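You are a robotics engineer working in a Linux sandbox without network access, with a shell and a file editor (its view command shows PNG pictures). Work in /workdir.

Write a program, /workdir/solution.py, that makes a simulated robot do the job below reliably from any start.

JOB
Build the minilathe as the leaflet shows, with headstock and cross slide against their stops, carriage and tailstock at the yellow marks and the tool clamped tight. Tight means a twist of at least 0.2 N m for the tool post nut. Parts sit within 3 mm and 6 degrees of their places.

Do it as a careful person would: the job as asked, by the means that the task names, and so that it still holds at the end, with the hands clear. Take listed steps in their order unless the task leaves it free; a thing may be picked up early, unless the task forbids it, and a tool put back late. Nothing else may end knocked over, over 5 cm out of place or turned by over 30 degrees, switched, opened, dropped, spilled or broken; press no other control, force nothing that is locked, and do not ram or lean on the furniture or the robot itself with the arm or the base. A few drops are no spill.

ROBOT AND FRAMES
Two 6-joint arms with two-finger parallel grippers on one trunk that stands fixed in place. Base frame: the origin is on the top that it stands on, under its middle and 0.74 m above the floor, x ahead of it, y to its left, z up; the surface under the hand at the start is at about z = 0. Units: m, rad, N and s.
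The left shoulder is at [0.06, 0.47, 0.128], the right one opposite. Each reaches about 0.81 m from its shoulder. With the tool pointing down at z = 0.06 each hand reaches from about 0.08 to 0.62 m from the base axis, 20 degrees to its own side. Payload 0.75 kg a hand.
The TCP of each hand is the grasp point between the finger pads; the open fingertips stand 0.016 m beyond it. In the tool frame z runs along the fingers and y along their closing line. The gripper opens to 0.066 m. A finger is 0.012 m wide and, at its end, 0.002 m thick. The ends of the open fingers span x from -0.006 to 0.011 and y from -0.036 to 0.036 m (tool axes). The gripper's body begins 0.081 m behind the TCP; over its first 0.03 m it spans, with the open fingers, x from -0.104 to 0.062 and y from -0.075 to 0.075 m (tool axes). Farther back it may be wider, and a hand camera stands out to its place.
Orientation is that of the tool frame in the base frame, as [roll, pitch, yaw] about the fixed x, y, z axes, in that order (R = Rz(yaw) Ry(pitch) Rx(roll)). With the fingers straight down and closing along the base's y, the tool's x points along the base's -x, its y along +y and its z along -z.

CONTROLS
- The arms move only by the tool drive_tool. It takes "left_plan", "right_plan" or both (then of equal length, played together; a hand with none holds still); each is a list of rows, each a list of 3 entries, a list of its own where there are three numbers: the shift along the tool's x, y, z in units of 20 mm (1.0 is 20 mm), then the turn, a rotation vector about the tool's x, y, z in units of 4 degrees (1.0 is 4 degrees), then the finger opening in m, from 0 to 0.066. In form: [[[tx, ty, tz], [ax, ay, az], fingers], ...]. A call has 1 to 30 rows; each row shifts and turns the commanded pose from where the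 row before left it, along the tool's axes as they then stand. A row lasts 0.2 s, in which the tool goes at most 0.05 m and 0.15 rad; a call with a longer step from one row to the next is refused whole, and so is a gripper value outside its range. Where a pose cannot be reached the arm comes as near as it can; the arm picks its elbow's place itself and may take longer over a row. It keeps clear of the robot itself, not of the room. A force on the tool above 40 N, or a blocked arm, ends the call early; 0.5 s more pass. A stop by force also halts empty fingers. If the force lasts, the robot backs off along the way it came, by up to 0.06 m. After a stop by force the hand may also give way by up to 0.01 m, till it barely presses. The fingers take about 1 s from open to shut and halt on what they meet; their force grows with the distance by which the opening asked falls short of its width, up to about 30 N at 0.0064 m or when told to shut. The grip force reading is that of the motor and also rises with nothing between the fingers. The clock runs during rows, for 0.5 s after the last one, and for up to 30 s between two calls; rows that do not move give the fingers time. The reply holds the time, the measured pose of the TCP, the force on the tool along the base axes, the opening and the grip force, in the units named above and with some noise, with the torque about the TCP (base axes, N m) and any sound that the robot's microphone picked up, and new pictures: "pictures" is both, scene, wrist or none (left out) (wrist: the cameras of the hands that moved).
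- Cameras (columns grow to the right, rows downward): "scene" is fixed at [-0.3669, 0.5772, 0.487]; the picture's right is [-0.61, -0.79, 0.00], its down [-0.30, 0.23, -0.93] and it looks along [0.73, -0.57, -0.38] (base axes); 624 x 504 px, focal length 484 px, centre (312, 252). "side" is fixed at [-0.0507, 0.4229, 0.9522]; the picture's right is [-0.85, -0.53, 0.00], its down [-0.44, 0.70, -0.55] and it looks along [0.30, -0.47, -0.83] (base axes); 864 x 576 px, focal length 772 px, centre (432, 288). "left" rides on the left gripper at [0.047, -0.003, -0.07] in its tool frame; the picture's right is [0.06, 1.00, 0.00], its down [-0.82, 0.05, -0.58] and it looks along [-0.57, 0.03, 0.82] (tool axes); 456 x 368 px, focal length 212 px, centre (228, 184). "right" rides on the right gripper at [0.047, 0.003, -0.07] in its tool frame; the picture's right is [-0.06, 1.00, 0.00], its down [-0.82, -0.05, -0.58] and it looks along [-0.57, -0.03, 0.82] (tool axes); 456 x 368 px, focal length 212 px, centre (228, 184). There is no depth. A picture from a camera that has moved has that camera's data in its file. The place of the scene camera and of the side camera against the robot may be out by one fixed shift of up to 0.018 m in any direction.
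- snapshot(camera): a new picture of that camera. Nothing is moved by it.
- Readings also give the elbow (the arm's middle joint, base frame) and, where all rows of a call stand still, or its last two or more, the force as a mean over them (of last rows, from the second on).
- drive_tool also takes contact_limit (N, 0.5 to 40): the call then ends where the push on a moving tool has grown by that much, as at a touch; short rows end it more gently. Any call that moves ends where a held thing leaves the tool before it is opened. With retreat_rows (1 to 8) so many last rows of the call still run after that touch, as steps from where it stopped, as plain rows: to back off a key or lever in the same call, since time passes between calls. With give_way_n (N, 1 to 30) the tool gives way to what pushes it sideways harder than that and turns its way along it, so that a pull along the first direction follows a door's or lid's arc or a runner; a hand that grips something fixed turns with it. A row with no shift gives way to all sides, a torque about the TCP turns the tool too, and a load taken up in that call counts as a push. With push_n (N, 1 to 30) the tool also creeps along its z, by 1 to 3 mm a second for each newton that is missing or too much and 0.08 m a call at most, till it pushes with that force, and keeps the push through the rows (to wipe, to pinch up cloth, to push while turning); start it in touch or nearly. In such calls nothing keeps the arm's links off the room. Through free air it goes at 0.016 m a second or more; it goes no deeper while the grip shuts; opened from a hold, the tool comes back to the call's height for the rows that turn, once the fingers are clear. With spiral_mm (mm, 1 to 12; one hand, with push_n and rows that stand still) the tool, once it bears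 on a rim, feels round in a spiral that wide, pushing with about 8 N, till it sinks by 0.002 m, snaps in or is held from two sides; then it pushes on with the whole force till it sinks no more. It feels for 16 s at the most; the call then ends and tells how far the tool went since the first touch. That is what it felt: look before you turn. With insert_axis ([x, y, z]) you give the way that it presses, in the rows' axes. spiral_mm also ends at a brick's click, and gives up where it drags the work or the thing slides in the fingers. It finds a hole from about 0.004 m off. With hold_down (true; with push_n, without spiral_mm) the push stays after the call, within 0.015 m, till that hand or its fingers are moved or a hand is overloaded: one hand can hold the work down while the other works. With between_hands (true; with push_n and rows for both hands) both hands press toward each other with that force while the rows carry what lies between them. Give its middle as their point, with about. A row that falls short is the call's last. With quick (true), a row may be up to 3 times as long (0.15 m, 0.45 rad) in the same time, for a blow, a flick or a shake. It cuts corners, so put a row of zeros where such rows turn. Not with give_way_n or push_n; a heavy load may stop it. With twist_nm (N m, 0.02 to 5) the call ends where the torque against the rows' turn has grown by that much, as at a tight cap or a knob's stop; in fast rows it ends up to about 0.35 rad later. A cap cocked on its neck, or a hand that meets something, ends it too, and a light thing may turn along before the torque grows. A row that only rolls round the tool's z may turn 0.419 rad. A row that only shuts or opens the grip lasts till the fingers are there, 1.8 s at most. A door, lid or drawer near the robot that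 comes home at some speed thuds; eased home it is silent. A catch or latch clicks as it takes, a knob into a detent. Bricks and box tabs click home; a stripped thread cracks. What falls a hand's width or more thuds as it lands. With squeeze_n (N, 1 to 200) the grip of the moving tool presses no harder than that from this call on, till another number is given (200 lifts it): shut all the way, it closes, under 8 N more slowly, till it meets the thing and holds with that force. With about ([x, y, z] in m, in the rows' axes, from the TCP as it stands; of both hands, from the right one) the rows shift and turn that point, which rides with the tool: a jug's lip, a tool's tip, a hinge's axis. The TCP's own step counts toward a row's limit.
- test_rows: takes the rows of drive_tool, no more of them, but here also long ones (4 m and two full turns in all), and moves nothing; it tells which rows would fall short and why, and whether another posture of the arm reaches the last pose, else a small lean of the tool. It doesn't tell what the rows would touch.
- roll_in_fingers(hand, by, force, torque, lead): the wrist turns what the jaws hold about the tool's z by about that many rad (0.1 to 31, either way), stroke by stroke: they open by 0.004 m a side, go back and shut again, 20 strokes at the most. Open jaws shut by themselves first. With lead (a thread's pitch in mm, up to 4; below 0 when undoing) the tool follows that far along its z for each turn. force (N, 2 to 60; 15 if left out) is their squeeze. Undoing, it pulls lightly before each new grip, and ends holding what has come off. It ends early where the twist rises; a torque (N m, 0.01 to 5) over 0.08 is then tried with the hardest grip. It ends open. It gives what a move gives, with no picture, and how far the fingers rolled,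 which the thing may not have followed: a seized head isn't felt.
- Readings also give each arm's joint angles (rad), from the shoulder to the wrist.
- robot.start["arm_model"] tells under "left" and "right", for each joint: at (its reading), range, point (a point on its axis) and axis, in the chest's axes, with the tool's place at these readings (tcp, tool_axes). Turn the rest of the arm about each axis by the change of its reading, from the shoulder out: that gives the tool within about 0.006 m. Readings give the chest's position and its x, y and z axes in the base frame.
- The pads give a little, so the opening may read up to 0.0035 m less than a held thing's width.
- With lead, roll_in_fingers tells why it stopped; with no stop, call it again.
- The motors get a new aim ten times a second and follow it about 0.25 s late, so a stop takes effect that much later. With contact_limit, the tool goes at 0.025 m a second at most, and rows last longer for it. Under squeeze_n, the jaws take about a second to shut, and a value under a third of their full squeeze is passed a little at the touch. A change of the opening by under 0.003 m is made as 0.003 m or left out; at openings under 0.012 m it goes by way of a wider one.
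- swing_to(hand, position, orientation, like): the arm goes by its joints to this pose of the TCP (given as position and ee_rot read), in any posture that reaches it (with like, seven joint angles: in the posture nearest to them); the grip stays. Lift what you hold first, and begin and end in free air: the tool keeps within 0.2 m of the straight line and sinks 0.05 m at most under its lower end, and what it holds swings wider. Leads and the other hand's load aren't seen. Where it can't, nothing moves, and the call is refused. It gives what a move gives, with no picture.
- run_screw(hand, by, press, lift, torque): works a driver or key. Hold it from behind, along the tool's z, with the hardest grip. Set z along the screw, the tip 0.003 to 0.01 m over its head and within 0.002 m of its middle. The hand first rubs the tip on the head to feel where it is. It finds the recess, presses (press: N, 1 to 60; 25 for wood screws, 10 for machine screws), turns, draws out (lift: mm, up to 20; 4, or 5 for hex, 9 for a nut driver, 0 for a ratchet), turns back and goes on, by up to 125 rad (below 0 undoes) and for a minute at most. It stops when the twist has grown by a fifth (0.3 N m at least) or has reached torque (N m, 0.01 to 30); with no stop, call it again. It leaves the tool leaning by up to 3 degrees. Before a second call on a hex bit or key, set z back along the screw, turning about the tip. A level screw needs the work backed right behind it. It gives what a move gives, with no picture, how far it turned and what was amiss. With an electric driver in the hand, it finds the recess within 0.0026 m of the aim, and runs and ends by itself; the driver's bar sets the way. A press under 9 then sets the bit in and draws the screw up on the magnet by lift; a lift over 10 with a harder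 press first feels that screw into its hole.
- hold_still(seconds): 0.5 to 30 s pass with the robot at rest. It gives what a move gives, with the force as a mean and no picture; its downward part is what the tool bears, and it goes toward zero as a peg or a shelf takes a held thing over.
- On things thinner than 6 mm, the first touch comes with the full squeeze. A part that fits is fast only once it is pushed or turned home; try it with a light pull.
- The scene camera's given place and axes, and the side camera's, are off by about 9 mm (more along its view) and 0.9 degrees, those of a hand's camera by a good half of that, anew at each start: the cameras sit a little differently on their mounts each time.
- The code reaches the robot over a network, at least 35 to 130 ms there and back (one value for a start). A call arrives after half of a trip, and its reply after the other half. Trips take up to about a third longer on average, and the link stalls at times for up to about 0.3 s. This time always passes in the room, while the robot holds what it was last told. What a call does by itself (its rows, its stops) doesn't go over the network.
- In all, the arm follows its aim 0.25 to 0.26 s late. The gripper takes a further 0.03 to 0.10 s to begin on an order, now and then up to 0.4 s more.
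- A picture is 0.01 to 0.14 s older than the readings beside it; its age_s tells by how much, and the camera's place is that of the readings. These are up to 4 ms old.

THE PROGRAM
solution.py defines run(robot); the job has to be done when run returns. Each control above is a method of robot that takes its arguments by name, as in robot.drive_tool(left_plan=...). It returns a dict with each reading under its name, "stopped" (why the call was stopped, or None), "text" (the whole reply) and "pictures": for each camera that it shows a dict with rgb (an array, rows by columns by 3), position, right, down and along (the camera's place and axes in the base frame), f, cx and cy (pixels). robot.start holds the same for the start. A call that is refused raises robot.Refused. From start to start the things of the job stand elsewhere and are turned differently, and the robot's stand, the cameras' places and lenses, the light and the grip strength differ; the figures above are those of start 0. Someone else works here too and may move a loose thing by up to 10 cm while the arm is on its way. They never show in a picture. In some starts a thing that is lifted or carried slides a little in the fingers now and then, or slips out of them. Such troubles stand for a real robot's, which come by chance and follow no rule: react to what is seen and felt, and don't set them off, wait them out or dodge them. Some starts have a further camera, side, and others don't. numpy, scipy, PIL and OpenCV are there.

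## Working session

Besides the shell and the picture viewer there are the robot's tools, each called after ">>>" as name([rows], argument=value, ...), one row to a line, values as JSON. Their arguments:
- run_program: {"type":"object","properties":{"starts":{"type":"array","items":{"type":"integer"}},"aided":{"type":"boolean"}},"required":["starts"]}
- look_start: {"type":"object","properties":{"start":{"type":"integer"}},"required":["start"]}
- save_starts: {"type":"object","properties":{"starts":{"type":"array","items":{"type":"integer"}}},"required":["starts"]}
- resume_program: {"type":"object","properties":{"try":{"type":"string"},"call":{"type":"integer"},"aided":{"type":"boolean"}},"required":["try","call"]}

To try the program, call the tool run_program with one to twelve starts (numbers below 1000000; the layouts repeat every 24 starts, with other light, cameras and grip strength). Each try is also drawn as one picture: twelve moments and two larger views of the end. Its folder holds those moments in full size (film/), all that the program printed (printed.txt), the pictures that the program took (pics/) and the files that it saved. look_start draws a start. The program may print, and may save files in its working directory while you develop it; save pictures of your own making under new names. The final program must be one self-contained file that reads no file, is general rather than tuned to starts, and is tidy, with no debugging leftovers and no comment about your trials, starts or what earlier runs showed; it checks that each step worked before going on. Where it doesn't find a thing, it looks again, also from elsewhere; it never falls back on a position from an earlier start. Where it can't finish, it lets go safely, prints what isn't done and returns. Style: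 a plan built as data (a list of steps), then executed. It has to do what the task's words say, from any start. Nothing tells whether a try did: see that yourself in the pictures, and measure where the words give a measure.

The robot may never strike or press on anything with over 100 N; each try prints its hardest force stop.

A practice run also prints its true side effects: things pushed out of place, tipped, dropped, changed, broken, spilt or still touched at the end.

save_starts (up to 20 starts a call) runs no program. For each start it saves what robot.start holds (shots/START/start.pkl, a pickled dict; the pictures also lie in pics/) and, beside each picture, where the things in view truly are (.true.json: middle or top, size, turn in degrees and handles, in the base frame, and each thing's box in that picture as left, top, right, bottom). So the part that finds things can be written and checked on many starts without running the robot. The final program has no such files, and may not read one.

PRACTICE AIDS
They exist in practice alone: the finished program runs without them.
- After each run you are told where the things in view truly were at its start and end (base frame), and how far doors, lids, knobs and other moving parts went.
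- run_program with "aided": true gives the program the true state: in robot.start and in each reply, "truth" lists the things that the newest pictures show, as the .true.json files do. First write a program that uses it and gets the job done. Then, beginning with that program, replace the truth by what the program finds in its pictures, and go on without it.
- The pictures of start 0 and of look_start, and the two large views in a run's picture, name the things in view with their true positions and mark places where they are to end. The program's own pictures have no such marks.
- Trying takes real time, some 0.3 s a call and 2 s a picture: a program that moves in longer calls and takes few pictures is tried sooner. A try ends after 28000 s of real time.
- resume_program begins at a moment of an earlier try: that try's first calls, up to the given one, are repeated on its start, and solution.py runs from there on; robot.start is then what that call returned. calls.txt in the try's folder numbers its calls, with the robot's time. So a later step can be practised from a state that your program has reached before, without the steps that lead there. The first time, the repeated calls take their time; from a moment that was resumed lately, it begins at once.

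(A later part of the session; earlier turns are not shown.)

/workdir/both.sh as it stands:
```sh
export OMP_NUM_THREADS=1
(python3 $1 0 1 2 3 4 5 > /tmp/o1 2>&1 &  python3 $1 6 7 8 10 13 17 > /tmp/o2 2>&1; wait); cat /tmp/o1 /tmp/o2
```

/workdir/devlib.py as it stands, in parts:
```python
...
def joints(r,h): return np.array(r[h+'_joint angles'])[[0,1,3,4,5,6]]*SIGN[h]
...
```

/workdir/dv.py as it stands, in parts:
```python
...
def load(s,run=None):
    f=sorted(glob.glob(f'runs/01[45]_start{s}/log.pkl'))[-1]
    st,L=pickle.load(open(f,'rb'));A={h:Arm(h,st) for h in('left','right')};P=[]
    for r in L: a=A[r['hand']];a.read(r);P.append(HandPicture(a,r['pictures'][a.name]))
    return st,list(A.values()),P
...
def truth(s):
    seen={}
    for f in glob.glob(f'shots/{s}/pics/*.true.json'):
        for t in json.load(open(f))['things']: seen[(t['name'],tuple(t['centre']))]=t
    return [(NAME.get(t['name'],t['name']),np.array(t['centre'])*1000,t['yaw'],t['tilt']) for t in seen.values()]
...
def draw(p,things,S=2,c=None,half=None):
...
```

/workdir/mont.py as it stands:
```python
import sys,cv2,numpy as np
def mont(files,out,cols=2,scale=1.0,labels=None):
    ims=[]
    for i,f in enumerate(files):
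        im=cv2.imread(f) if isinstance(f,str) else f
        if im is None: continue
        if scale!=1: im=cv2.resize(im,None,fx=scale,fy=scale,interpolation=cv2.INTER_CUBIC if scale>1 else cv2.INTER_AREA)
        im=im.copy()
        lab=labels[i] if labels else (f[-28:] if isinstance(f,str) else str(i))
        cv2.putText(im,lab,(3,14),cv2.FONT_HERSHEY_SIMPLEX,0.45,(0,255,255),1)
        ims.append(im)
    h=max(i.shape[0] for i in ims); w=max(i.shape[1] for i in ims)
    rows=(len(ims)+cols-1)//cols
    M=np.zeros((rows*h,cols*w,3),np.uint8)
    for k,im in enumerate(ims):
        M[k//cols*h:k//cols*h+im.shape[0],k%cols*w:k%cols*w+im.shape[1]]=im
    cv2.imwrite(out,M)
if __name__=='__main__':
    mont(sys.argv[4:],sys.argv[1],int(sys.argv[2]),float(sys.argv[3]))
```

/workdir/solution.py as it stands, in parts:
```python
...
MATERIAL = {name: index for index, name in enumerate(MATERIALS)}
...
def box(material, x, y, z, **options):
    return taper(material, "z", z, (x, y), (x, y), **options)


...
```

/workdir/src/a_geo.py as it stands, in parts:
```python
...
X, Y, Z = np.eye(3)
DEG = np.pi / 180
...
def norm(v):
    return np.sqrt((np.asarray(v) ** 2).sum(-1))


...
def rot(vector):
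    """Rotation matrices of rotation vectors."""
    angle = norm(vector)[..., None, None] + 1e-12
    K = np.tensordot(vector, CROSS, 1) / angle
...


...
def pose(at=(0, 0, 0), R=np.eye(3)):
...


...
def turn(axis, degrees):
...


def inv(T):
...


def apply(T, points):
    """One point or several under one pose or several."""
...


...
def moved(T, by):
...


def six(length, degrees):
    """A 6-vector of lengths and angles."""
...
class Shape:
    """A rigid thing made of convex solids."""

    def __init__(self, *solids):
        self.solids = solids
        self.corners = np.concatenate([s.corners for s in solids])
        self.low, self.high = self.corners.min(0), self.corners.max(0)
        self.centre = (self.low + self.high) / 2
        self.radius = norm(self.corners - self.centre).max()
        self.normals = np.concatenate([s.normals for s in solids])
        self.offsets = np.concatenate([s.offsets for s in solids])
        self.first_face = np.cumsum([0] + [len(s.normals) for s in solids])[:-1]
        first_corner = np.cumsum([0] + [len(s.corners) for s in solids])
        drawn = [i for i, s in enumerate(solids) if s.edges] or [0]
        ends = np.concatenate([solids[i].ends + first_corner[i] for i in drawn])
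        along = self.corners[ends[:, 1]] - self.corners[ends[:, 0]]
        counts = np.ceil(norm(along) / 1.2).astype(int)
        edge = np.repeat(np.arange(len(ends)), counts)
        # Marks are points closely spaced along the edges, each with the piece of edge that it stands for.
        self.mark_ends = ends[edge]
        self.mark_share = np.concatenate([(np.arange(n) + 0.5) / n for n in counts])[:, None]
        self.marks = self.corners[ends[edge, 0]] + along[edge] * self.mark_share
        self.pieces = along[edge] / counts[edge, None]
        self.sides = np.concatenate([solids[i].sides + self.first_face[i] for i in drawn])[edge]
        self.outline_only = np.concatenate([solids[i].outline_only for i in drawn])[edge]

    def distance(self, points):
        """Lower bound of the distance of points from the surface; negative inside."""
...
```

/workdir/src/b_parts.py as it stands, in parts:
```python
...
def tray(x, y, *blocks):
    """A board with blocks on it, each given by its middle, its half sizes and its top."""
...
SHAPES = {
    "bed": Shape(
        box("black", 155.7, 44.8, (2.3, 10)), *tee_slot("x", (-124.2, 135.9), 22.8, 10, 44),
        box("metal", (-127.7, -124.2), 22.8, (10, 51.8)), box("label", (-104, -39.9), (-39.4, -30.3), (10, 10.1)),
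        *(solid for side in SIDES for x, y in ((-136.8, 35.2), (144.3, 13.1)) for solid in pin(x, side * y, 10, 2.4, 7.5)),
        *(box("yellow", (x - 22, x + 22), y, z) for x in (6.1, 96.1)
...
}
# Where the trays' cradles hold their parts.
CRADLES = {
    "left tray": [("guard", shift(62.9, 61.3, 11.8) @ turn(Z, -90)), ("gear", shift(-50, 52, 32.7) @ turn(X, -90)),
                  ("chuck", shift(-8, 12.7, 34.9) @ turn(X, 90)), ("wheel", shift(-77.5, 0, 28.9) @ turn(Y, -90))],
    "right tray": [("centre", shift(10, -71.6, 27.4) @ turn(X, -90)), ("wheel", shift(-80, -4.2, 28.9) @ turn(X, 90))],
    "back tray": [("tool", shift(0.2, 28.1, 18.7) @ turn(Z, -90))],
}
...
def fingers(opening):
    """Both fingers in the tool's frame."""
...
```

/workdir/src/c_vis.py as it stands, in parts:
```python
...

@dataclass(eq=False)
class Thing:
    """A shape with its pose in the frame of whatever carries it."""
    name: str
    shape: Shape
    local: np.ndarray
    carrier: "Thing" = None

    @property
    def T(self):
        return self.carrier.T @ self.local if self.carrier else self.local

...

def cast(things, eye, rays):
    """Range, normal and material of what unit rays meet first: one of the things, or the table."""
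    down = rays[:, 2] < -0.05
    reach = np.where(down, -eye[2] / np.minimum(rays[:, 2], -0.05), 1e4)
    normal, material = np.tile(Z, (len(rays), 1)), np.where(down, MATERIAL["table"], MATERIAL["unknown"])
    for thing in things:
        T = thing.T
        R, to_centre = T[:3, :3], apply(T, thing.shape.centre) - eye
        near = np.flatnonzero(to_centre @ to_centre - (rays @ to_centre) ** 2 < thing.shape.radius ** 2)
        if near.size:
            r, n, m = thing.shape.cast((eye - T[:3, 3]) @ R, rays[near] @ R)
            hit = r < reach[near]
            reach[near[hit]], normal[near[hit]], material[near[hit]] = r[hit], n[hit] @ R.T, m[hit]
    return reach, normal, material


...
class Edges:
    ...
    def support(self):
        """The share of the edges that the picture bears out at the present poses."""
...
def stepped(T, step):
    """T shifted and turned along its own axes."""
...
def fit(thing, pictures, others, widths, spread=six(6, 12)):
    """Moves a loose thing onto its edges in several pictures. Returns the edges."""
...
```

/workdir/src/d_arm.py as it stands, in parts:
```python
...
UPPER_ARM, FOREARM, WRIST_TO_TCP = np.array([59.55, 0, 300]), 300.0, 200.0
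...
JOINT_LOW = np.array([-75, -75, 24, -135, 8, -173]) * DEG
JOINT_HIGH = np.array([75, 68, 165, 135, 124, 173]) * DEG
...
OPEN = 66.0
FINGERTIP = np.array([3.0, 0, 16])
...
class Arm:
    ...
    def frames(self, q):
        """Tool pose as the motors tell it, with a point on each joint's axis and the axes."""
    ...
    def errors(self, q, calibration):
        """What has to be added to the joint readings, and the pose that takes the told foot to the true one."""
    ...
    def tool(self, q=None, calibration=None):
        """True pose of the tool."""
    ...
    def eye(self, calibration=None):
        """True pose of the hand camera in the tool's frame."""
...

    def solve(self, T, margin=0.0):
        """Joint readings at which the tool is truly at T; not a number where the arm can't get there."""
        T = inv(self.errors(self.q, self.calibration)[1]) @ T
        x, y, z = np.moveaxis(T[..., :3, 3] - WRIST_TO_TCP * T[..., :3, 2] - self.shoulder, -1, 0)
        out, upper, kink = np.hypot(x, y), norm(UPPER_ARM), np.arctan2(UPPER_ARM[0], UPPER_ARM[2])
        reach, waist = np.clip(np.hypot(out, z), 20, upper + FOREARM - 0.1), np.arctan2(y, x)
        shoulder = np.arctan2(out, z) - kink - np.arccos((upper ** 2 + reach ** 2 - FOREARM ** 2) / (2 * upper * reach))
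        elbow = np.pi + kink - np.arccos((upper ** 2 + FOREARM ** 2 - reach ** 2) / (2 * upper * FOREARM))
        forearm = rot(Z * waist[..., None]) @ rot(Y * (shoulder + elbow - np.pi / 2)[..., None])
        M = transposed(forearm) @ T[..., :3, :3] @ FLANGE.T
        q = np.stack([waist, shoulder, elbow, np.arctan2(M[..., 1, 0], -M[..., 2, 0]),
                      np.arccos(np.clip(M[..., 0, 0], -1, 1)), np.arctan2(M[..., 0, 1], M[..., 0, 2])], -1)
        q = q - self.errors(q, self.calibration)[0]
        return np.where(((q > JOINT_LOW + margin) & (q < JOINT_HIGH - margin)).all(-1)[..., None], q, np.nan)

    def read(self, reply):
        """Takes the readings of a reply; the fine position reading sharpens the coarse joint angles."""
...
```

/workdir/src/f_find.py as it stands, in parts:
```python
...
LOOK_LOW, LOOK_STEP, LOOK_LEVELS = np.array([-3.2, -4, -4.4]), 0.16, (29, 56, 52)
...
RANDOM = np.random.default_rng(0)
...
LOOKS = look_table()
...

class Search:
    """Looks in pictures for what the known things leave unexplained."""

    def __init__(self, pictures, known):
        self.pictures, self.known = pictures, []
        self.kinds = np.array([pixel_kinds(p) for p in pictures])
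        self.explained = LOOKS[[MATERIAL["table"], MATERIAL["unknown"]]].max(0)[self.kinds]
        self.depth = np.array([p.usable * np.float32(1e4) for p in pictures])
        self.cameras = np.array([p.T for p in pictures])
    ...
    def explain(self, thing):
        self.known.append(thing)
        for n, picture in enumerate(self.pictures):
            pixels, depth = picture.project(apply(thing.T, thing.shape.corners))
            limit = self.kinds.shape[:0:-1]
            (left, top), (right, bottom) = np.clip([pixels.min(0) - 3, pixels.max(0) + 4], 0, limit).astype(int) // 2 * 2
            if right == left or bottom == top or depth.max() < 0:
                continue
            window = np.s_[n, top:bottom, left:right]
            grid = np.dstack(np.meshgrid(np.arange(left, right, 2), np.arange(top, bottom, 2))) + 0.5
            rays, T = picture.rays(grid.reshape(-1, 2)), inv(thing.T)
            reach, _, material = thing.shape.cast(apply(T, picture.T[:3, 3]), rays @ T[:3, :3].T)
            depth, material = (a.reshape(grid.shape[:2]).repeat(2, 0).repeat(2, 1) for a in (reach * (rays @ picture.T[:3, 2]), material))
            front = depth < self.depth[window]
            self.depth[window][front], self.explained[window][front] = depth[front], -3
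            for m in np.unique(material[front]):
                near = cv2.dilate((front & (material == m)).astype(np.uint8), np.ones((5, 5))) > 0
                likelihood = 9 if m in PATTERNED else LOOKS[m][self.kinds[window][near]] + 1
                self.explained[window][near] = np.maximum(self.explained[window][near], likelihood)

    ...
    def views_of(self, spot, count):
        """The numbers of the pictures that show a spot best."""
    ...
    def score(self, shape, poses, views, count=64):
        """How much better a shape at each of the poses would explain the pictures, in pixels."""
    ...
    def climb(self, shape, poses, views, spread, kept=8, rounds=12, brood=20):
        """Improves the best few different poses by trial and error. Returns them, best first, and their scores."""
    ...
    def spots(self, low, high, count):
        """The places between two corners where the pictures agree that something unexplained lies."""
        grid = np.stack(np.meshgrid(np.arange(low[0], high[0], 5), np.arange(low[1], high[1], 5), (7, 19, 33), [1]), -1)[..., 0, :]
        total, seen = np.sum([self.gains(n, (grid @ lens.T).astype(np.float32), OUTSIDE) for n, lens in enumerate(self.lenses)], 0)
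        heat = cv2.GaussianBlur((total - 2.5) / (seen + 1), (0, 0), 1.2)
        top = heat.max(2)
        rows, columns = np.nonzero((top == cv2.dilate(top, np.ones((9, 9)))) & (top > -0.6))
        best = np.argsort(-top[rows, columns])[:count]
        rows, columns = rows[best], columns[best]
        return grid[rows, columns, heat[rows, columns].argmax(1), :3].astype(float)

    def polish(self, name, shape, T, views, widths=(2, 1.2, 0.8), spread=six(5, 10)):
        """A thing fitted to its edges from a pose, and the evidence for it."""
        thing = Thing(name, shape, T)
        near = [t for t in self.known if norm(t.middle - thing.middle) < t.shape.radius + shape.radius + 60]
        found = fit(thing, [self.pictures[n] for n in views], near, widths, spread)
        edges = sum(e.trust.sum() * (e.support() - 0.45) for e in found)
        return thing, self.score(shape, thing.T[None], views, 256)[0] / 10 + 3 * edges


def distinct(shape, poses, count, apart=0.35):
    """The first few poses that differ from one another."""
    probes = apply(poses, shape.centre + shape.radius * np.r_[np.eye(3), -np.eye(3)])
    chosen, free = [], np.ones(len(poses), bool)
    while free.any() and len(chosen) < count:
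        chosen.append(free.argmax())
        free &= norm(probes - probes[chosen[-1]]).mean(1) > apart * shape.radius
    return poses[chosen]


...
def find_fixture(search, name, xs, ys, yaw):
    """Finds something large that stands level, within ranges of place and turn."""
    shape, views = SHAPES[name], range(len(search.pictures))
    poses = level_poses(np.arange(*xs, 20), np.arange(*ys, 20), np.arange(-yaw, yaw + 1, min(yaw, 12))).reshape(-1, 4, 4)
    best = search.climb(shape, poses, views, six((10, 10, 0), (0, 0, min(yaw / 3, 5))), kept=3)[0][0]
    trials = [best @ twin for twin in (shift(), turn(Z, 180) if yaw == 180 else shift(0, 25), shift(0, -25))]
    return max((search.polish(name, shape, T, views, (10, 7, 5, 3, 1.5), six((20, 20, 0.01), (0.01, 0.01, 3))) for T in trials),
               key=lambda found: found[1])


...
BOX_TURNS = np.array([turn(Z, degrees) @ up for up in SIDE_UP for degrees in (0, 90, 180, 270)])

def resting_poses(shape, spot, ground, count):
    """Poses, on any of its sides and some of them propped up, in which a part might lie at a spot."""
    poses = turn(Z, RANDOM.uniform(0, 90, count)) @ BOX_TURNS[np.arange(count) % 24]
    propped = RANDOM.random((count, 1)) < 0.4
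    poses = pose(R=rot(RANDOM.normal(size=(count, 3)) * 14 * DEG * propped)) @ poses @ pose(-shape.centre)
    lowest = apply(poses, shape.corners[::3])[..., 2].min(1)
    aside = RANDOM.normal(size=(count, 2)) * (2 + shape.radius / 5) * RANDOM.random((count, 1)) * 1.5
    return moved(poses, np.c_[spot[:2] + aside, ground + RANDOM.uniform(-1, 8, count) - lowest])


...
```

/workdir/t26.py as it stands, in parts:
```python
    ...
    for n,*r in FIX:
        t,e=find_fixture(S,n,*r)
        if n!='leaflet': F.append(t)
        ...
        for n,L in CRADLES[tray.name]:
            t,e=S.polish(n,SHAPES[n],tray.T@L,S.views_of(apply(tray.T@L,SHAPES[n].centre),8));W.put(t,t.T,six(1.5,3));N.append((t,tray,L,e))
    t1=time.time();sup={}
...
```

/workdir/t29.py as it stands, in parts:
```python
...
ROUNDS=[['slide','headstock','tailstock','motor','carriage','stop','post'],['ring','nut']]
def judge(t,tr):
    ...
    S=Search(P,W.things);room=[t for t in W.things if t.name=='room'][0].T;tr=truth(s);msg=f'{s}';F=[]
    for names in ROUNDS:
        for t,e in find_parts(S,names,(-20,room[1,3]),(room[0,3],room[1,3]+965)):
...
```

```bash
cd /workdir && export OMP_NUM_THREADS=1; python3 - <<'E'
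p='src/f_find.py';s=open(p).read()
i=s.index('    def polish(');j=s.index('def distinct(')
s=s[:i]+'''    def polish(self, name, T, views, widths=(2, 1.2, 0.8), spread=six(5, 10)):
        """A thing fitted to its edges from a rough pose, with the evidence for it."""
        shape = SHAPES[name]
        thing = Thing(name, shape, T)
        near = [t for t in self.known if t.shape.distance(apply(inv(t.T), [thing.middle])) < shape.radius + 60]
        found = fit(thing, [self.pictures[n] for n in views], near, widths, spread)
        length, borne = np.sum([(e.trust.sum(), e.trust.sum() * e.support()) for e in found] + [(5, 0)], 0)
        evidence = self.score(shape, thing.T[None], views, 256)[0] / 10 + 3 * (borne - 0.45 * length)
        doubt = 0.04 * np.clip(np.abs(clearance(near, apply(thing.T, shape.corners)).min()) - 2, 0, 10) + 0.03 * (thing.T[2, 2] < 0.8)
        return Find(thing, evidence - abs(evidence) * doubt, borne / length)


'''+s[j:]
s=s.replace('''class Search:''','''@dataclass
class Find:
    thing: Thing
    evidence: float
    support: float

    def __lt__(self, other):
        return self.evidence < other.evidence


class Search:''')
s=s.replace('''    return max((search.polish(name, shape, T, views, (10, 7, 5, 3, 1.5), six((20, 20, 0.01), (0.01, 0.01, 3))) for T in trials),
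               key=lambda found: found[1])''','''    return max(search.polish(name, T, views, (8, 5, 3, 1.5), six((20, 20, 0.01), (0.01, 0.01, 3))) for T in trials)''')
i=s.index('def resting_poses(')
s=s[:i]+'''def resting_poses(shape, spot, ground, count=600):
    """Poses in which a part might lie at a spot: upright, on any other side, or propped up."""
    sides = BOX_TURNS[RANDOM.integers(24, size=count) % RANDOM.choice((4, 24), count)]
    lean = RANDOM.normal(size=(count, 3)) * RANDOM.choice((0, 16 * DEG), (count, 1))
    poses = pose(R=rot(lean)) @ turn(Z, RANDOM.uniform(0, 90, count)) @ sides @ pose(-shape.centre)
    lowest = apply(poses, shape.corners[::3])[..., 2].min(1)
    aside = RANDOM.normal(size=(count, 2)) * shape.radius / 2.5 * RANDOM.random((count, 1))
    return moved(poses, np.c_[spot[:2] + aside, ground + RANDOM.uniform(-1, 8, count) - lowest])


def best_twin(search, name, T, views):
    """Of the ways in which a part's body can fill about the same room as at a pose, the one that the pictures bear out best."""
    shape = SHAPES[name]
    twins = T @ pose(shape.body) @ BOX_TURNS @ pose(-shape.body)
    twins = twins[np.argsort(-search.score(shape, twins, views, 128))]
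    twins = distinct(shape, twins, 8)
    finds = sorted(search.polish(name, T, views[:4], (3, 1.3)) for T in twins)
    return max(search.polish(name, find.thing.T, views) for find in finds[-3:])


def identify(search, spot, names):
    """The parts that might lie at a spot, each in its likeliest pose."""
    views = search.views_of(spot, 8)
    ground = min(200 - cast(search.known, np.r_[spot[:2], 200], -Z[None])[0][0], 12)
    poses = {name: resting_poses(SHAPES[name], spot, ground) for name in names}
    scores = {name: search.score(SHAPES[name], poses[name][:300], views[:5], 32).max() for name in names}
    rough = []
    for name in names:
        if scores[name] > 0.4 * max(0, *scores.values()):
            shape = SHAPES[name]
            climbed = search.climb(shape, poses[name], views, six(2 + shape.radius / 8, 12))[0]
            rough.append(max(search.polish(name, T, views) for T in distinct(shape, climbed, 2)))
    DEBUG.append((spot, {f.thing.name: round(f.evidence) for f in rough}))  # dev
    return [best_twin(search, find.thing.name, find.thing.T, views) for find in rough
            if find.evidence > max(0.6 * max(rough).evidence, LEAST_EVIDENCE)]


def share_out(places, names):
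    """Given the finds at each of several places, gives each named part the place that makes most sense in all."""
    table = [[max((f for f in finds if f.thing.name == name), default=Find(None, 0, 0)) for finds in places] for name in names]
    rows, columns = linear_sum_assignment([[find.evidence for find in row] for row in table], maximize=True)
    return [table[row][column] for row, column in zip(rows, columns) if table[row][column].thing]


def find_parts(search, names, spots):
    """Goes through the spots till each named part has been seen clearly. Returns the finds at each place."""
    places = []
    for spot in spots:
        if clearance([max(finds).thing for finds in places], spot[None], False) > 14:
            finds = identify(search, spot, sorted(set(names)))
            if finds:
                places.append(finds)
                search.explain(max(finds).thing)
                if sum(find.support > CLEAR_SUPPORT for find in share_out(places, names)) == len(names):
                    break
    return places


LEAST_EVIDENCE, CLEAR_SUPPORT = 60, 0.55
DEBUG = []  # dev
'''
s=s.replace('''    probes = apply(poses, shape.centre + shape.radius * np.r_[np.eye(3), -np.eye(3)])''','''    probes = apply(poses, shape.centre + shape.radius * np.array([Z, -Z] if shape.round else [X, Y, Z, -X, -Y, -Z]))''')
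open(p,'w').write(s)
p='src/a_geo.py';s=open(p).read()
s=s.replace('''    """A rigid thing made of convex solids."""''','''    """A rigid thing made of convex solids, of which the first is its body."""''')
s=s.replace('''        self.normals = np.concatenate([s.normals for s in solids])''','''        self.body, self.round = solids[0].centre, all(s.smooth for s in solids)
        self.normals = np.concatenate([s.normals for s in solids])''')
open(p,'w').write(s)
p='src/c_vis.py';s=open(p).read()
s=s.replace('''def cast(things''','''def clearance(things, points, table=True):
    """How far points are from the nearest of the things, or the table; negative inside."""
    least = points[:, 2] if table else np.full(len(points), np.inf)
    for thing in things:
        least = np.minimum(least, thing.shape.distance(apply(inv(thing.T), points)))
    return least


def cast(things''')
open(p,'w').write(s)
s=open('t26.py').read()
s=s.replace("t,e=find_fixture(S,n,*r)","t=find_fixture(S,n,*r).thing").replace("t,e=S.polish(n,SHAPES[n],tray.T@L,S.views_of(apply(tray.T@L,SHAPES[n].centre),8));","f=S.polish(n,tray.T@L,S.views_of(apply(tray.T@L,SHAPES[n].centre),8));t,e=f.thing,f.evidence;")
open('t26.py','w').write(s)
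s=open('t29.py').read()
i=s.index("    for names in ROUNDS")
s=s[:i]+'''    names=sum(ROUNDS,[]);DEBUG.clear()
    places=find_parts(S,names,S.spots((-20,room[1,3]),(room[0,3],room[1,3]+965),22))
    for f in share_out(places,names): t=f.thing;msg+=f' {t.name[:5]}:{f.evidence:.0f}/{f.support:.2f}'+judge(t,tr);F.append((t.name,t.T))
    print(msg,len(DEBUG),f'{time.time()-t0:.1f}s');pickle.dump(F,open(f'/tmp/found{s}.pkl','wb'));pickle.dump((DEBUG,places),open(f'/tmp/dbg{s}.pkl','wb'))
'''
open('t29.py','w').write(s)
E
bash both.sh t26.py | cut -c1-90; bash both.sh t29.py
```

```text
0 room [ 742. -638.] t 7.2 1.3 bed err [2.65 2.69] 0.47 0.91 0.66 0.63 0.72
1 room [ 746. -644.] t 6.6 1.5 bed err [-0.94 -0.48] -0.07 0.85 0.65 0.57 0.69
2 room [ 742. -642.] t 6.6 1.3 bed err [-1.1   1.72] -0.00 0.92 0.78 0.60 0.80
3 room [ 746. -690.] t 6.3 1.3 bed err [4.98 3.8 ] 0.44 0.89 0.64 0.66 0.70
4 room [ 736. -644.] t 7.6 1.9 bed err [-1.83 -1.14] -0.67 0.89 0.62 0.68 0.78
5 room [ 734. -646.] t 7.5 1.4 bed err [-2.06 -1.88] -0.49 0.88 0.59 0.68 0.75
6 room [ 696. -640.] t 10.0 1.3 bed err [0.57 3.02] 0.71 0.90 0.61 0.69 0.74
7 room [ 750. -644.] t 6.9 1.6 bed err [5.03 2.26] -0.74 0.85 0.69 0.59 0.77
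8 room [ 698. -692.] t 6.1 1.3 bed err [2.86 0.46] 0.58 0.81 0.66 0.64 0.63
10 room [ 732. -644.] t 7.1 1.3 bed err [-3.59 -1.91] -0.97 0.90 0.72 0.70 0.74
13 room [ 744. -644.] t 7.0 1.2 bed err [ 0.4  -1.71] -0.26 0.86 0.68 0.61 0.75
17 room [ 740. -692.] t 6.1 1.3 bed err [-2.15  1.55] 0.31 0.88 0.60 0.66 0.68
0 slide:1713/0.67(!d5 y-6 t8/12) heads:3583/0.86 tails:2734/0.90 motor:3073/0.93 carri:3574/0.90 stop:658/0.94 post:1212/0.91 ring:470/0.93 nut:730/0.94 9 13.7s
1 slide:3453/0.80 heads:3691/0.82(!d3 y-180 t1/0) tails:2097/0.80 motor:2983/0.84 carri:2560/0.74 stop:360/0.82 post:1131/0.79 ring:669/0.88 nut:596/0.90 9 8.8s
2 slide:4505/0.89 heads:3888/0.88 tails:1326/0.90 motor:3290/0.93 carri:3587/0.83 stop:688/0.93 post:1414/0.94 ring:626/0.92 nut:554/0.93 9 10.1s
3 slide:3194/0.84 heads:3970/0.84 tails:1515/0.81(!d10 y-58 t90/90) motor:2999/0.88 carri:3205/0.84 stop:332/0.70(!d11 y-68 t95/98) post:1116/0.86 ring:527/0.89 nut:681/0.93 9 8.1s
4 slide:2520/0.87 heads:3767/0.84 tails:3271/0.83 motor:3468/0.85 carri:3064/0.81 stop:444/0.87 post:1184/0.86(!d2 y-0 t5/0) ring:733/0.89 nut:752/0.94 9 9.4s
5 slide:1061/0.50(!d5 y1 t9/57) heads:3773/0.87 tails:2931/0.88 motor:3651/0.90 carri:3337/0.84 stop:838/0.90 post:1267/0.83 ring:598/0.92 nut:608/0.93 20 10.2s
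6 slide:2662/0.90 heads:3564/0.88 tails:1921/0.83 motor:3392/0.92 carri:2521/0.88 stop:476/0.86 post:1255/0.88 ring:684/0.93 nut:743/0.93 9 9.4s
7 slide:2881/0.82 heads:3519/0.81 tails:303/0.41(!d24 y3 t85/90) motor:3303/0.87 carri:2582/0.78 stop:218/0.86 post:883/0.73(!d5 y-0 t6/0) ring:69/0.34(!d130 y-105 t177/0) nut:522/0.88 20 12.9s
8 slide:2704/0.82 heads:3023/0.76(!d4 y-179 t1/0) tails:827/0.79 motor:2888/0.82 carri:2598/0.72 stop:223/0.88 post:1118/0.81 ring:376/0.85 nut:470/0.88(!d0 y56 t5/0) 11 9.0s
10 slide:3190/0.87 heads:4251/0.87 tails:2871/0.91 motor:3062/0.91 carri:3940/0.90 stop:868/0.83(!d10 y128 t90/90) post:1042/0.88 ring:872/0.95 nut:683/0.93 10 11.4s
13 slide:3409/0.80 tails:2120/0.72(!d187 y-68 t4/0) motor:3495/0.82 carri:3498/0.84 stop:682/0.84 post:1281/0.84 ring:727/0.91 nut:726/0.93 20 9.2s
17 slide:2971/0.85 heads:4387/0.84 tails:1132/0.89 motor:3406/0.89 carri:2851/0.75 stop:303/0.89 post:1281/0.81 ring:689/0.91 nut:720/0.95 9 8.3s
```

```bash
cd /workdir && export OMP_NUM_THREADS=1; cat > t30.py <<'E'
from dv import *
import sys
out=[]
for arg in sys.argv[1:]:
    s,n=arg.split(':');s=int(s)
    A,P,W=pickle.load(open(f'/tmp/w{s}.pkl','rb'));D,places=pickle.load(open(f'/tmp/dbg{s}.pkl','rb'));F=[Thing(k,SHAPES[k],T) for k,T in pickle.load(open(f'/tmp/found{s}.pkl','rb'))]
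    c=[x for x in truth(s) if x[0]==n][0];print(s,c)
    for sp,r in D:
        if norm(sp[:2]-c[1][:2])<60: print('   ',sp,r)
    for pl in places:
        if norm(max(pl).thing.middle-c[1])<60: print('    ->',[(f.thing.name,round(f.evidence),f.thing.middle) for f in pl])
    S=Search(P,W.things)
    for k in S.views_of(c[1],4): out.append(cv2.resize(draw(P[k],[t for t in F if norm(t.middle-c[1])<80],3,c[1],65),(230,230),interpolation=cv2.INTER_AREA))
mont(out,'v/a.png',8)
E
python3 t30.py 13:headstock 7:tailstock 7:ring 5:slide 0:slide 1:headstock 3:stop 10:stop 3:tailstock 8:headstock
```

```text
13 ('headstock', array([ 544., -417.,   38.]), 157.0, 0)
    [ 575. -434.   33.] {'carriage': 459, 'headstock': 728, 'motor': 1016, 'slide': 367, 'tailstock': 1752}
    -> [('tailstock', 2120, array([ 536.3 , -416.6 ,   33.03]))]
7 ('tailstock', array([ 359., -585.,   25.]), 1.0, 90)
    [ 375. -569.   33.] {'carriage': 198, 'headstock': 246, 'motor': 95, 'slide': 160, 'tailstock': 207}
    -> [('carriage', 181, array([ 373.71, -583.  ,   15.33])), ('headstock', 240, array([ 375.23, -589.43,   22.46])), ('slide', 146, array([ 375.78, -565.57,   26.8 ])), ('tailstock', 303, array([ 383.38, -583.2 ,   25.38]))]
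7 ('ring', array([ 567., -482.,    4.]), 113.0, 0)
    [ 565. -494.    7.] {'ring': 24}
5 ('slide', array([317.,  82.,  23.]), -119.0, 57)
    [345.  89.  19.] {'ring': 97, 'slide': 1049}
    -> [('slide', 1061, array([321.65,  84.62,  23.46]))]
0 ('slide', array([146., 173.,  28.]), -95.0, 12)
    [170. 157.   7.] {'headstock': 375, 'motor': -238, 'slide': 1658, 'tailstock': 860}
    -> [('slide', 1713, array([146.29, 171.9 ,  23.14]))]
1 ('headstock', array([ 429., -351.,   38.]), 85.0, 0)
    [ 435. -364.   19.] {'carriage': 939, 'headstock': 3691, 'motor': 624, 'slide': 611, 'tailstock': 2049}
    -> [('headstock', 3691, array([ 427.11, -350.08,   36.63]))]
3 ('stop', array([ 417., -638.,   13.]), -74.0, 98)
    [ 420. -635.    7.] {'stop': 304}
    -> [('stop', 332, array([ 424.54, -634.23,    6.19]))]
10 ('stop', array([ 249., -567.,    7.]), 90.0, 90)
    [ 245. -559.   19.] {'stop': 861}
    -> [('stop', 868, array([ 239.19, -567.69,    6.46]))]
3 ('tailstock', array([ 540., -572.,   30.]), 173.0, 90)
    [ 530. -560.    7.] {'tailstock': 1530}
    -> [('tailstock', 1515, array([ 547.51, -566.16,   28.78]))]
8 ('headstock', array([ 379., -496.,   50.]), -92.0, 0)
    [ 390. -487.   33.] {'carriage': 422, 'headstock': 3021, 'motor': 1188, 'slide': 479, 'tailstock': 1631}
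    -> [('headstock', 3023, array([ 382.23, -494.11,   49.33]))]
```

View /workdir/v/a.png

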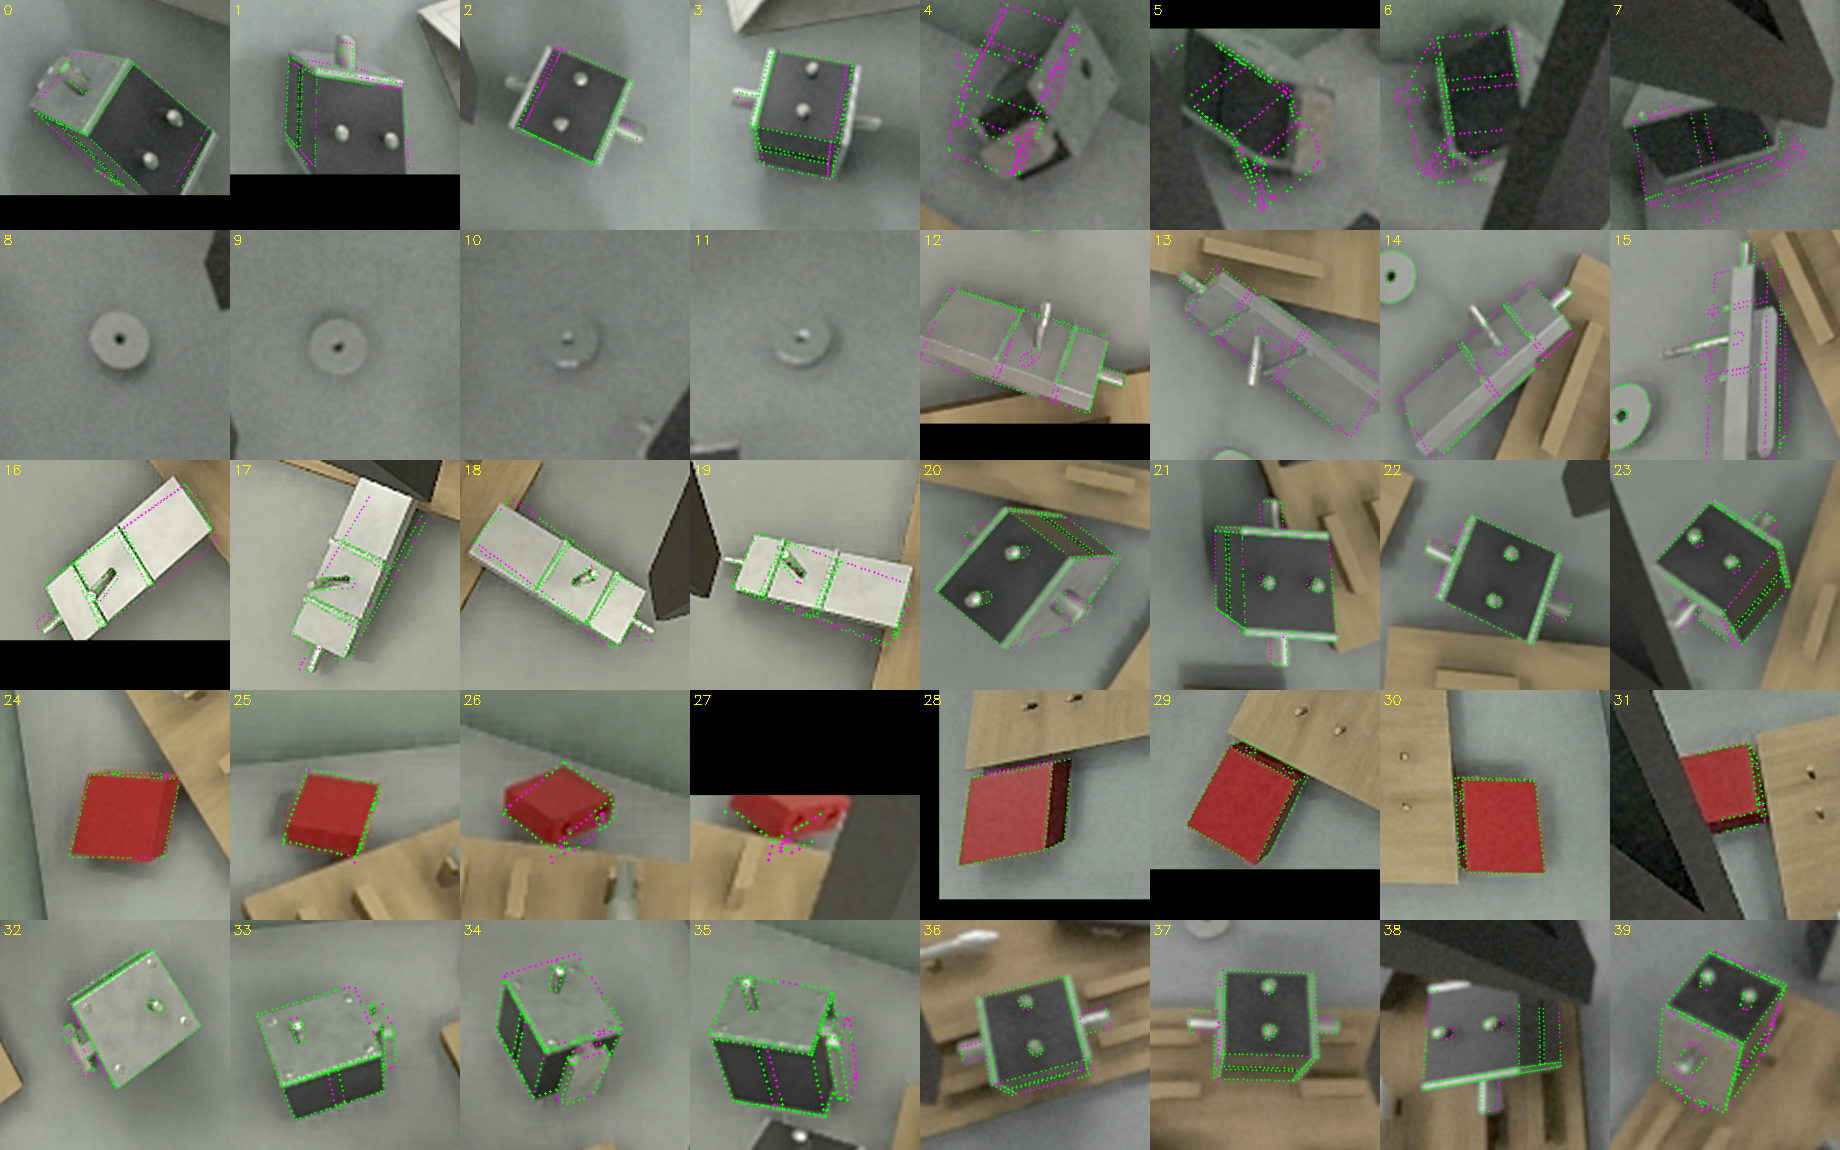

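```bash
cd /workdir && export OMP_NUM_THREADS=1; python3 - <<'E'
p='src/f_find.py';s=open(p).read()
i=s.index('def best_twin(');j=s.index('def share_out(')
s=s[:i]+'''def improve(search, name, body, views, rounds=4):
    """The likeliest pose of a part whose body fills about the same room as at a given pose, whichever way round."""
    shape, best = SHAPES[name], Find(None, -np.inf, 0)
    for attempt in range(rounds):
        twins = body @ BOX_TURNS @ pose(-shape.body)
        trials = list(distinct(shape, twins[np.argsort(-search.score(shape, twins, views, 128))], 8))
        if attempt:
            shaken = stepped(body, RANDOM.normal(size=(10, 6)) * six(5, 0 if shape.round else 18)) @ pose(-shape.body)
            trials = trials[:4] + list(shaken)
        finds = sorted(search.polish(name, T, views[:4], (4, 2, 1.2)) for T in trials)
        before, best = best, max(best, *(search.polish(name, find.thing.T, views) for find in finds[-3:]))
        body = best.thing.T @ pose(shape.body)
        if best.support > CLEAR_SUPPORT or (attempt and best.evidence < 1.03 * before.evidence):
            break
    return best


def identify(search, spot, names):
    """The parts that might lie at a spot, each in its likeliest pose."""
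    views = search.views_of(spot, 8)
    ground = min(200 - cast(search.known, np.r_[spot[:2], 200], -Z[None])[0][0], 12)
    poses = {name: resting_poses(SHAPES[name], spot, ground) for name in names}
    scores = {name: search.score(SHAPES[name], poses[name][:300], views[:5], 32).max() for name in names}
    best = Find(None, -np.inf, 0)
    for attempt in range(3):
        for name in sorted(names, key=scores.get, reverse=True)[:3]:
            shape = SHAPES[name]
            trials = resting_poses(shape, spot, ground, 1500) if attempt else poses[name]
            if scores[name] >= min(0.5 * max(scores.values()), *sorted(scores.values())[-1:]):
                climbed = search.climb(shape, trials, views, six(2 + shape.radius / 8, 12))[0]
                best = max(best, *(search.polish(name, T, views, (3, 1.6, 0.9)) for T in distinct(shape, climbed, 2)))
        if best.support > CLEAR_SUPPORT or best.evidence < LEAST_EVIDENCE:
            break
    finds = rivals(search, best.thing, names, views) if best.evidence > 0 else []
    DEBUG.append((spot, {f.thing.name: round(f.evidence) for f in [best] + finds}))  # dev
    return [find for find in finds if find.evidence > LEAST_EVIDENCE]


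def rivals(search, thing, names, views):
    """The best pose of a roughly placed thing, and of each named part that looks like it."""
    finds = [improve(search, thing.name, thing.T @ pose(thing.shape.body), views)]
    for name in sorted(set(names) & set(LOOK_ALIKE) - {thing.name}) if thing.name in LOOK_ALIKE else ():
        best = max(finds).thing
        finds.append(improve(search, name, best.T @ pose(best.shape.body), views, 1 if max(finds).support > CLEAR_SUPPORT else 3))
    return finds


'''+s[j:]
s=s.replace("LEAST_EVIDENCE, CLEAR_SUPPORT = 60, 0.55",'''LEAST_EVIDENCE, FAIR_SUPPORT, CLEAR_SUPPORT = 60, 0.55, 0.72
LOOK_ALIKE = ("headstock", "tailstock", "motor")''')
i=s.index("    places = []\n    for spot in spots")
j=s.index("LEAST_EVIDENCE, FAIR")
s=s[:i]+'''    places, wanted = [], set(names)
    for spot in spots:
        if wanted and clearance([max(finds).thing for finds in places], spot[None], False) > 14:
            finds = identify(search, spot, sorted(wanted | (set(names) & set(LOOK_ALIKE) if wanted & set(LOOK_ALIKE) else set())))
            if finds:
                places.append(finds)
                search.explain(max(finds).thing)
                seen = [find.thing.name for find in share_out(places, names) if find.support > FAIR_SUPPORT]
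                wanted = {name for name in names if seen.count(name) < names.count(name)}
    return places


'''+s[j:]
s=s.replace('''            self.depth[window][front], self.explained[window][front] = depth[front], -3
''','''            shaded = cv2.dilate(front.astype(np.uint8), np.ones((15, 15))) > 0
            table = LOOKS[MATERIAL["table"]][self.kinds[window][shaded] % np.prod(LOOK_LEVELS)]
            self.explained[window][shaded] = np.maximum(self.explained[window][shaded], table - 0.5)
            self.depth[window][front], self.explained[window][front] = depth[front], -3
''').replace("[pixels.min(0) - 3, pixels.max(0) + 4]","[pixels.min(0) - 7, pixels.max(0) + 8]").replace("(top > -0.6)","(top > -1.6)")
open(p,'w').write(s)
E
sed -i 's/965),22)/965),30)/' t29.py; python3 t27.py 1 8 13 17 0 2 3 4 5 6 7 10 | grep -o "^[0-9]* [0-9]*\|ring:[0-9]*([0-9]*)" | tr '\n' ' ';echo; bash both.sh t29.py
```

```text
1 30 ring:8(4) 8 30 ring:12(4) 13 30 ring:9(2) 17 30 ring:8(4) 0 30 ring:7(2) 2 30 ring:10(4) 3 30 ring:9(4) 4 30 ring:10(4) 5 30 ring:8(3) 6 30 ring:8(1) 7 30 ring:9(12) 10 30 ring:9(5) 
0 slide:2354/0.89 heads:3534/0.86 tails:2725/0.90 motor:2944/0.93 carri:3484/0.90 stop:672/0.94 post:1217/0.91 ring:449/0.92 nut:738/0.94 9 19.2s
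1 slide:3510/0.81 heads:3655/0.83 tails:2097/0.81 motor:2906/0.84 carri:2514/0.75 stop:367/0.82 post:1130/0.79 ring:676/0.88 nut:598/0.90(!d0 y57 t4/0) 9 13.6s
2 slide:4583/0.89 heads:3825/0.88 tails:1279/0.88(!d13 y180 t0/0) motor:3279/0.92 carri:3441/0.81 stop:714/0.93 post:1418/0.94 ring:617/0.92 nut:554/0.93 9 11.8s
3 slide:2609/0.84 heads:3894/0.84 tails:1514/0.81(!d10 y-58 t90/90) motor:3012/0.88 carri:3203/0.84 stop:523/0.79 post:1119/0.86 ring:536/0.89 nut:681/0.93 10 11.3s
4 slide:2230/0.87 heads:3763/0.84 tails:3238/0.81(!d14 y179 t1/1) motor:3083/0.87 carri:3065/0.81 stop:480/0.87 post:1193/0.86(!d2 y-0 t4/0) ring:726/0.88 nut:757/0.94 9 16.6s
5 slide:1382/0.79 heads:3772/0.87 tails:3015/0.88 motor:3708/0.90 carri:3347/0.84 stop:860/0.90 post:1279/0.84 ring:600/0.92 nut:604/0.93 9 12.7s
6 slide:2640/0.89 heads:3296/0.89 tails:1961/0.83 motor:3273/0.92 carri:2530/0.88 stop:501/0.85 post:1264/0.88 ring:684/0.90 nut:737/0.93 9 14.1s
7 slide:2903/0.82 heads:3833/0.81 tails:195/0.40 motor:3263/0.87 carri:2540/0.78 stop:222/0.86 post:878/0.72(!d5 y-1 t6/0) ring:102/0.76 nut:500/0.87 29 19.3s
8 slide:2781/0.82 heads:3041/0.76(!d4 y-179 t1/0) tails:816/0.79 motor:2924/0.82 carri:2595/0.72 stop:230/0.88 post:1147/0.81 ring:364/0.85 nut:466/0.89(!d0 y-124 t5/0) 9 13.2s
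10 slide:2966/0.88 heads:4099/0.87 tails:2892/0.91 motor:2956/0.91 carri:3799/0.91 stop:878/0.83(!d10 y126 t90/90) post:1071/0.88 ring:876/0.95 nut:675/0.93 9 11.7s
13 slide:3462/0.80 heads:2912/0.83 tails:1438/0.84 motor:3537/0.82 carri:3467/0.84 stop:701/0.84 post:1282/0.84 ring:737/0.91 nut:718/0.93 9 11.5s
17 slide:2894/0.83 heads:4219/0.84 tails:1101/0.89 motor:3305/0.89 carri:2747/0.74 stop:314/0.89 post:1288/0.81 ring:706/0.91 nut:735/0.95 9 13.3s
```

```bash
cd /workdir
python3 - <<'E'
p='src/d_arm.py';s=open(p).read()
s=s.replace('''        q = q - self.errors(q, self.calibration)[0]
        return np.where(((q > JOINT_LOW + margin) & (q < JOINT_HIGH - margin)).all(-1)[..., None], q, np.nan)''','''        q = q - self.errors(q if exact else self.q, self.calibration)[0]
        return np.where(((q > JOINT_LOW) & (q < JOINT_HIGH)).all(-1)[..., None], q, np.nan)''').replace("def solve(self, T, margin=0.0):","def solve(self, T, exact=True):")
open(p,'w').write(s)
p='src/b_parts.py';s=open(p).read()
s=s.replace('''# Where the trays' cradles''','''# How each part can be gripped, best first: the closing line, the width, the middle of the gripped faces, and how far
# the fingertips may reach past that.
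PINCHES = {
    "headstock": [(Y, 45.4, (0, 0, 32), (9,)), (X, 49.6, (0, 0, 16), (9,))],
    "tailstock": [(Y, 45.4, (0, 0, 32), (9,)), (X, 43.6, (0, 0, 18), (9,))],
    "motor": [(Y, 43.6, (-2, 0, 22), (9,)), (Z, 39.5, (-2, 0, 19.8), (9,))],
    "carriage": [(X, 43.7, (0, 0, 8), (5.5, 2)), (Z, 27.1, (0, 0, 2.2), (9,))],
    "slide": [(X, 35.4, (0, 8, 4.8), (3, 0.5)), (Y, 5.7, (0, -12, 26), (7,))],
    "guard": [(Y, 54.4, (0.8, 0, 105), (7, 3)), (Y, 54.4, (0.8, 0, 75), (7, 3))],
    "gear": [(Y, 42, (0, 0, 9.7), (8, 3))],
    "wheel": [(Y, 35, (0, 0, 10.5), (8, 3))],
    "chuck": [(Y, 47, (0, 0, 12), (8, 3))],
    "centre": [(Y, 15.8, (0, 0, 35.5), (6, 3))],
    "post": [(Y, 29.8, (2, 0, 5), (3, 0.5)), (X, 35.8, (0, 0, 4.5), (2.7, 0.5))],
    "tool": [(X, 7.6, (0, -21.5, 3.8), (3, 1.5)), (Z, 7.6, (0, -10, 3.8), (2,))],
    "ring": [(Y, 31.8, (0, 0, 3.8), (7, 2.2))],
    "nut": [(Y, 25.4, (0, 0, 8.6), (6.5, 2.2))],
    "stop": [(Y, 45.6, (0, 0, 25), (8, 2)), (X, 13.6, (0, 0, 28), (6,)), (Z, 41.6, (0, 0, 20.8), (4.5, 1))],
}
# The axes that may point up when a part is set down on the table, best first.
RESTS = {
    "headstock": [Z, Y, -Y], "tailstock": [Z, X, Y, -Y], "motor": [Z, -X, Y, -Y], "carriage": [Z, -Y], "slide": [Z],
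    "guard": [Z, X], "gear": [X, -Z], "wheel": [X, -Z], "chuck": [X, Z], "centre": [X], "post": [Z, -X, Y, -Y],
    "tool": [Z, X, -X], "ring": [Z], "nut": [Z, X], "stop": [Z, X, -X, Y, -Y],
}
# Where the trays' cradles''')
s+='''

HAND = [box("finger", (-28, 22), 75, (-106, -71)), box("finger", (-104, -58), 23, (-140, -88)),
        box("finger", (-62, -20), 18, (-135, -105)), box("finger", (20, 62), 11, (-92, -68)), box("finger", 28, 28, (-200, -106))]
'''
open(p,'w').write(s)
E
cat > src/h_plan.py <<'E'
from src.g_world import *  # dev
from scipy.sparse.csgraph import shortest_path  # dev


# ---------------------------------------------------------------- keeping clear

def skin(solids, spacing):
    """Points spread over the surfaces of solids."""
    points = []
    for solid in solids:
        first, second = np.split(solid.corners, 2)
        for ring in np.linspace(first, second, int(norm(second - first).max() / spacing) + 2):
            count = int(norm(ring - np.roll(ring, 1, 0)).max() / spacing) + 1
            points += list(np.linspace(ring, np.roll(ring, 1, 0), count, endpoint=False).reshape(-1, 3))
        points += [(end + end.mean(0))[n] / 2 for end in (first, second) for n in range(len(end))]
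    points = np.array(points)
    return points[np.unique(np.rint(points / (0.3 * spacing)), axis=0, return_index=True)[1]]


FINGER_SKIN, HAND_SKIN = skin(fingers(0.02)[::2], 8), skin(HAND + fingers(OPEN)[1::2], 24)
STAND_OFF, LIFT, AMPLE = 45, 35, 30


@cache
def part_skin(shape):
    return skin(shape.solids, 12)


def hand_skin(opening):
    """Points on the hand in the tool's frame, and the margin that each one keeps."""
    tips = FINGER_SKIN + np.outer(np.sign(FINGER_SKIN[:, 1]), Y) * opening / 2
    return np.r_[tips, HAND_SKIN], np.r_[(FINGERTIP[2] - tips[:, 2]) / 30, np.full(len(HAND_SKIN), 7)]


def room(things, points, margins=0.0, table=True):
    """The least gap between balls round each set of points and the things, up to AMPLE."""
    flat, margins = points.reshape(-1, 3), np.broadcast_to(margins, points.shape[:-1]).ravel()
    least = np.minimum(flat[:, 2] - margins, AMPLE) if table else np.full(len(flat), float(AMPLE))
    for thing in things:
        T = thing.T
        corners = apply(T, thing.shape.corners)
        near = np.flatnonzero(flat[:, 2] - margins < corners[:, 2].max() + AMPLE)
        outside = np.maximum(corners.min(0) - flat[near], flat[near] - corners.max(0)).max(1)
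        near = near[outside - margins[near] < least[near]]
        least[near] = np.minimum(least[near], thing.shape.distance(apply(inv(T), flat[near])) - margins[near])
    return least.reshape(points.shape[:-1]).min(-1)


def arm_room(arm, q, opening, things, held=None):
    """The least gap between the things and an arm in each of several postures, with what it holds."""
    tool, (_, joints, _) = arm.tool(q), arm.frames(q)
    shoulder, elbow, wrist = np.moveaxis(joints[..., 1:4, :], -2, 0)
    bend = elbow - UPPER_ARM[0] * np.cross(arm.frames(q)[2][..., 1, :], rot(arm.frames(q)[2][..., 1, :] * 0) @ Z) * 0
    links = np.moveaxis(np.r_[np.linspace(shoulder, bend, 6)[3:], np.linspace(elbow, wrist, 8)], 0, -2)
    points, margins = hand_skin(opening)
    if held:
        points = np.r_[points, apply(arm.eye() @ held.local, part_skin(held.shape))]
        margins = np.pad(margins, (0, len(points) - len(margins)))
    return room(things, np.concatenate([links, apply(tool, points)], -2), np.r_[np.linspace(85, 40, 11), margins])
E
sed -i '/bend = elbow/d; s/np.linspace(shoulder, bend, 6)/np.linspace(shoulder, elbow, 6)/' src/h_plan.py
OMP_NUM_THREADS=1 python3 -c "
from src.h_plan import *
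print(len(FINGER_SKIN),len(HAND_SKIN),{n:len(part_skin(s)) for n,s in SHAPES.items()})"
```

```text
352 306 {'bed': 1060, 'headstock': 388, 'tailstock': 312, 'motor': 278, 'carriage': 314, 'slide': 248, 'guard': 344, 'gear': 150, 'wheel': 130, 'chuck': 240, 'centre': 99, 'post': 122, 'tool': 28, 'ring': 90, 'nut': 111, 'stop': 96, 'left tray': 293, 'right tray': 537, 'back tray': 204, 'leaflet': 5174}
```

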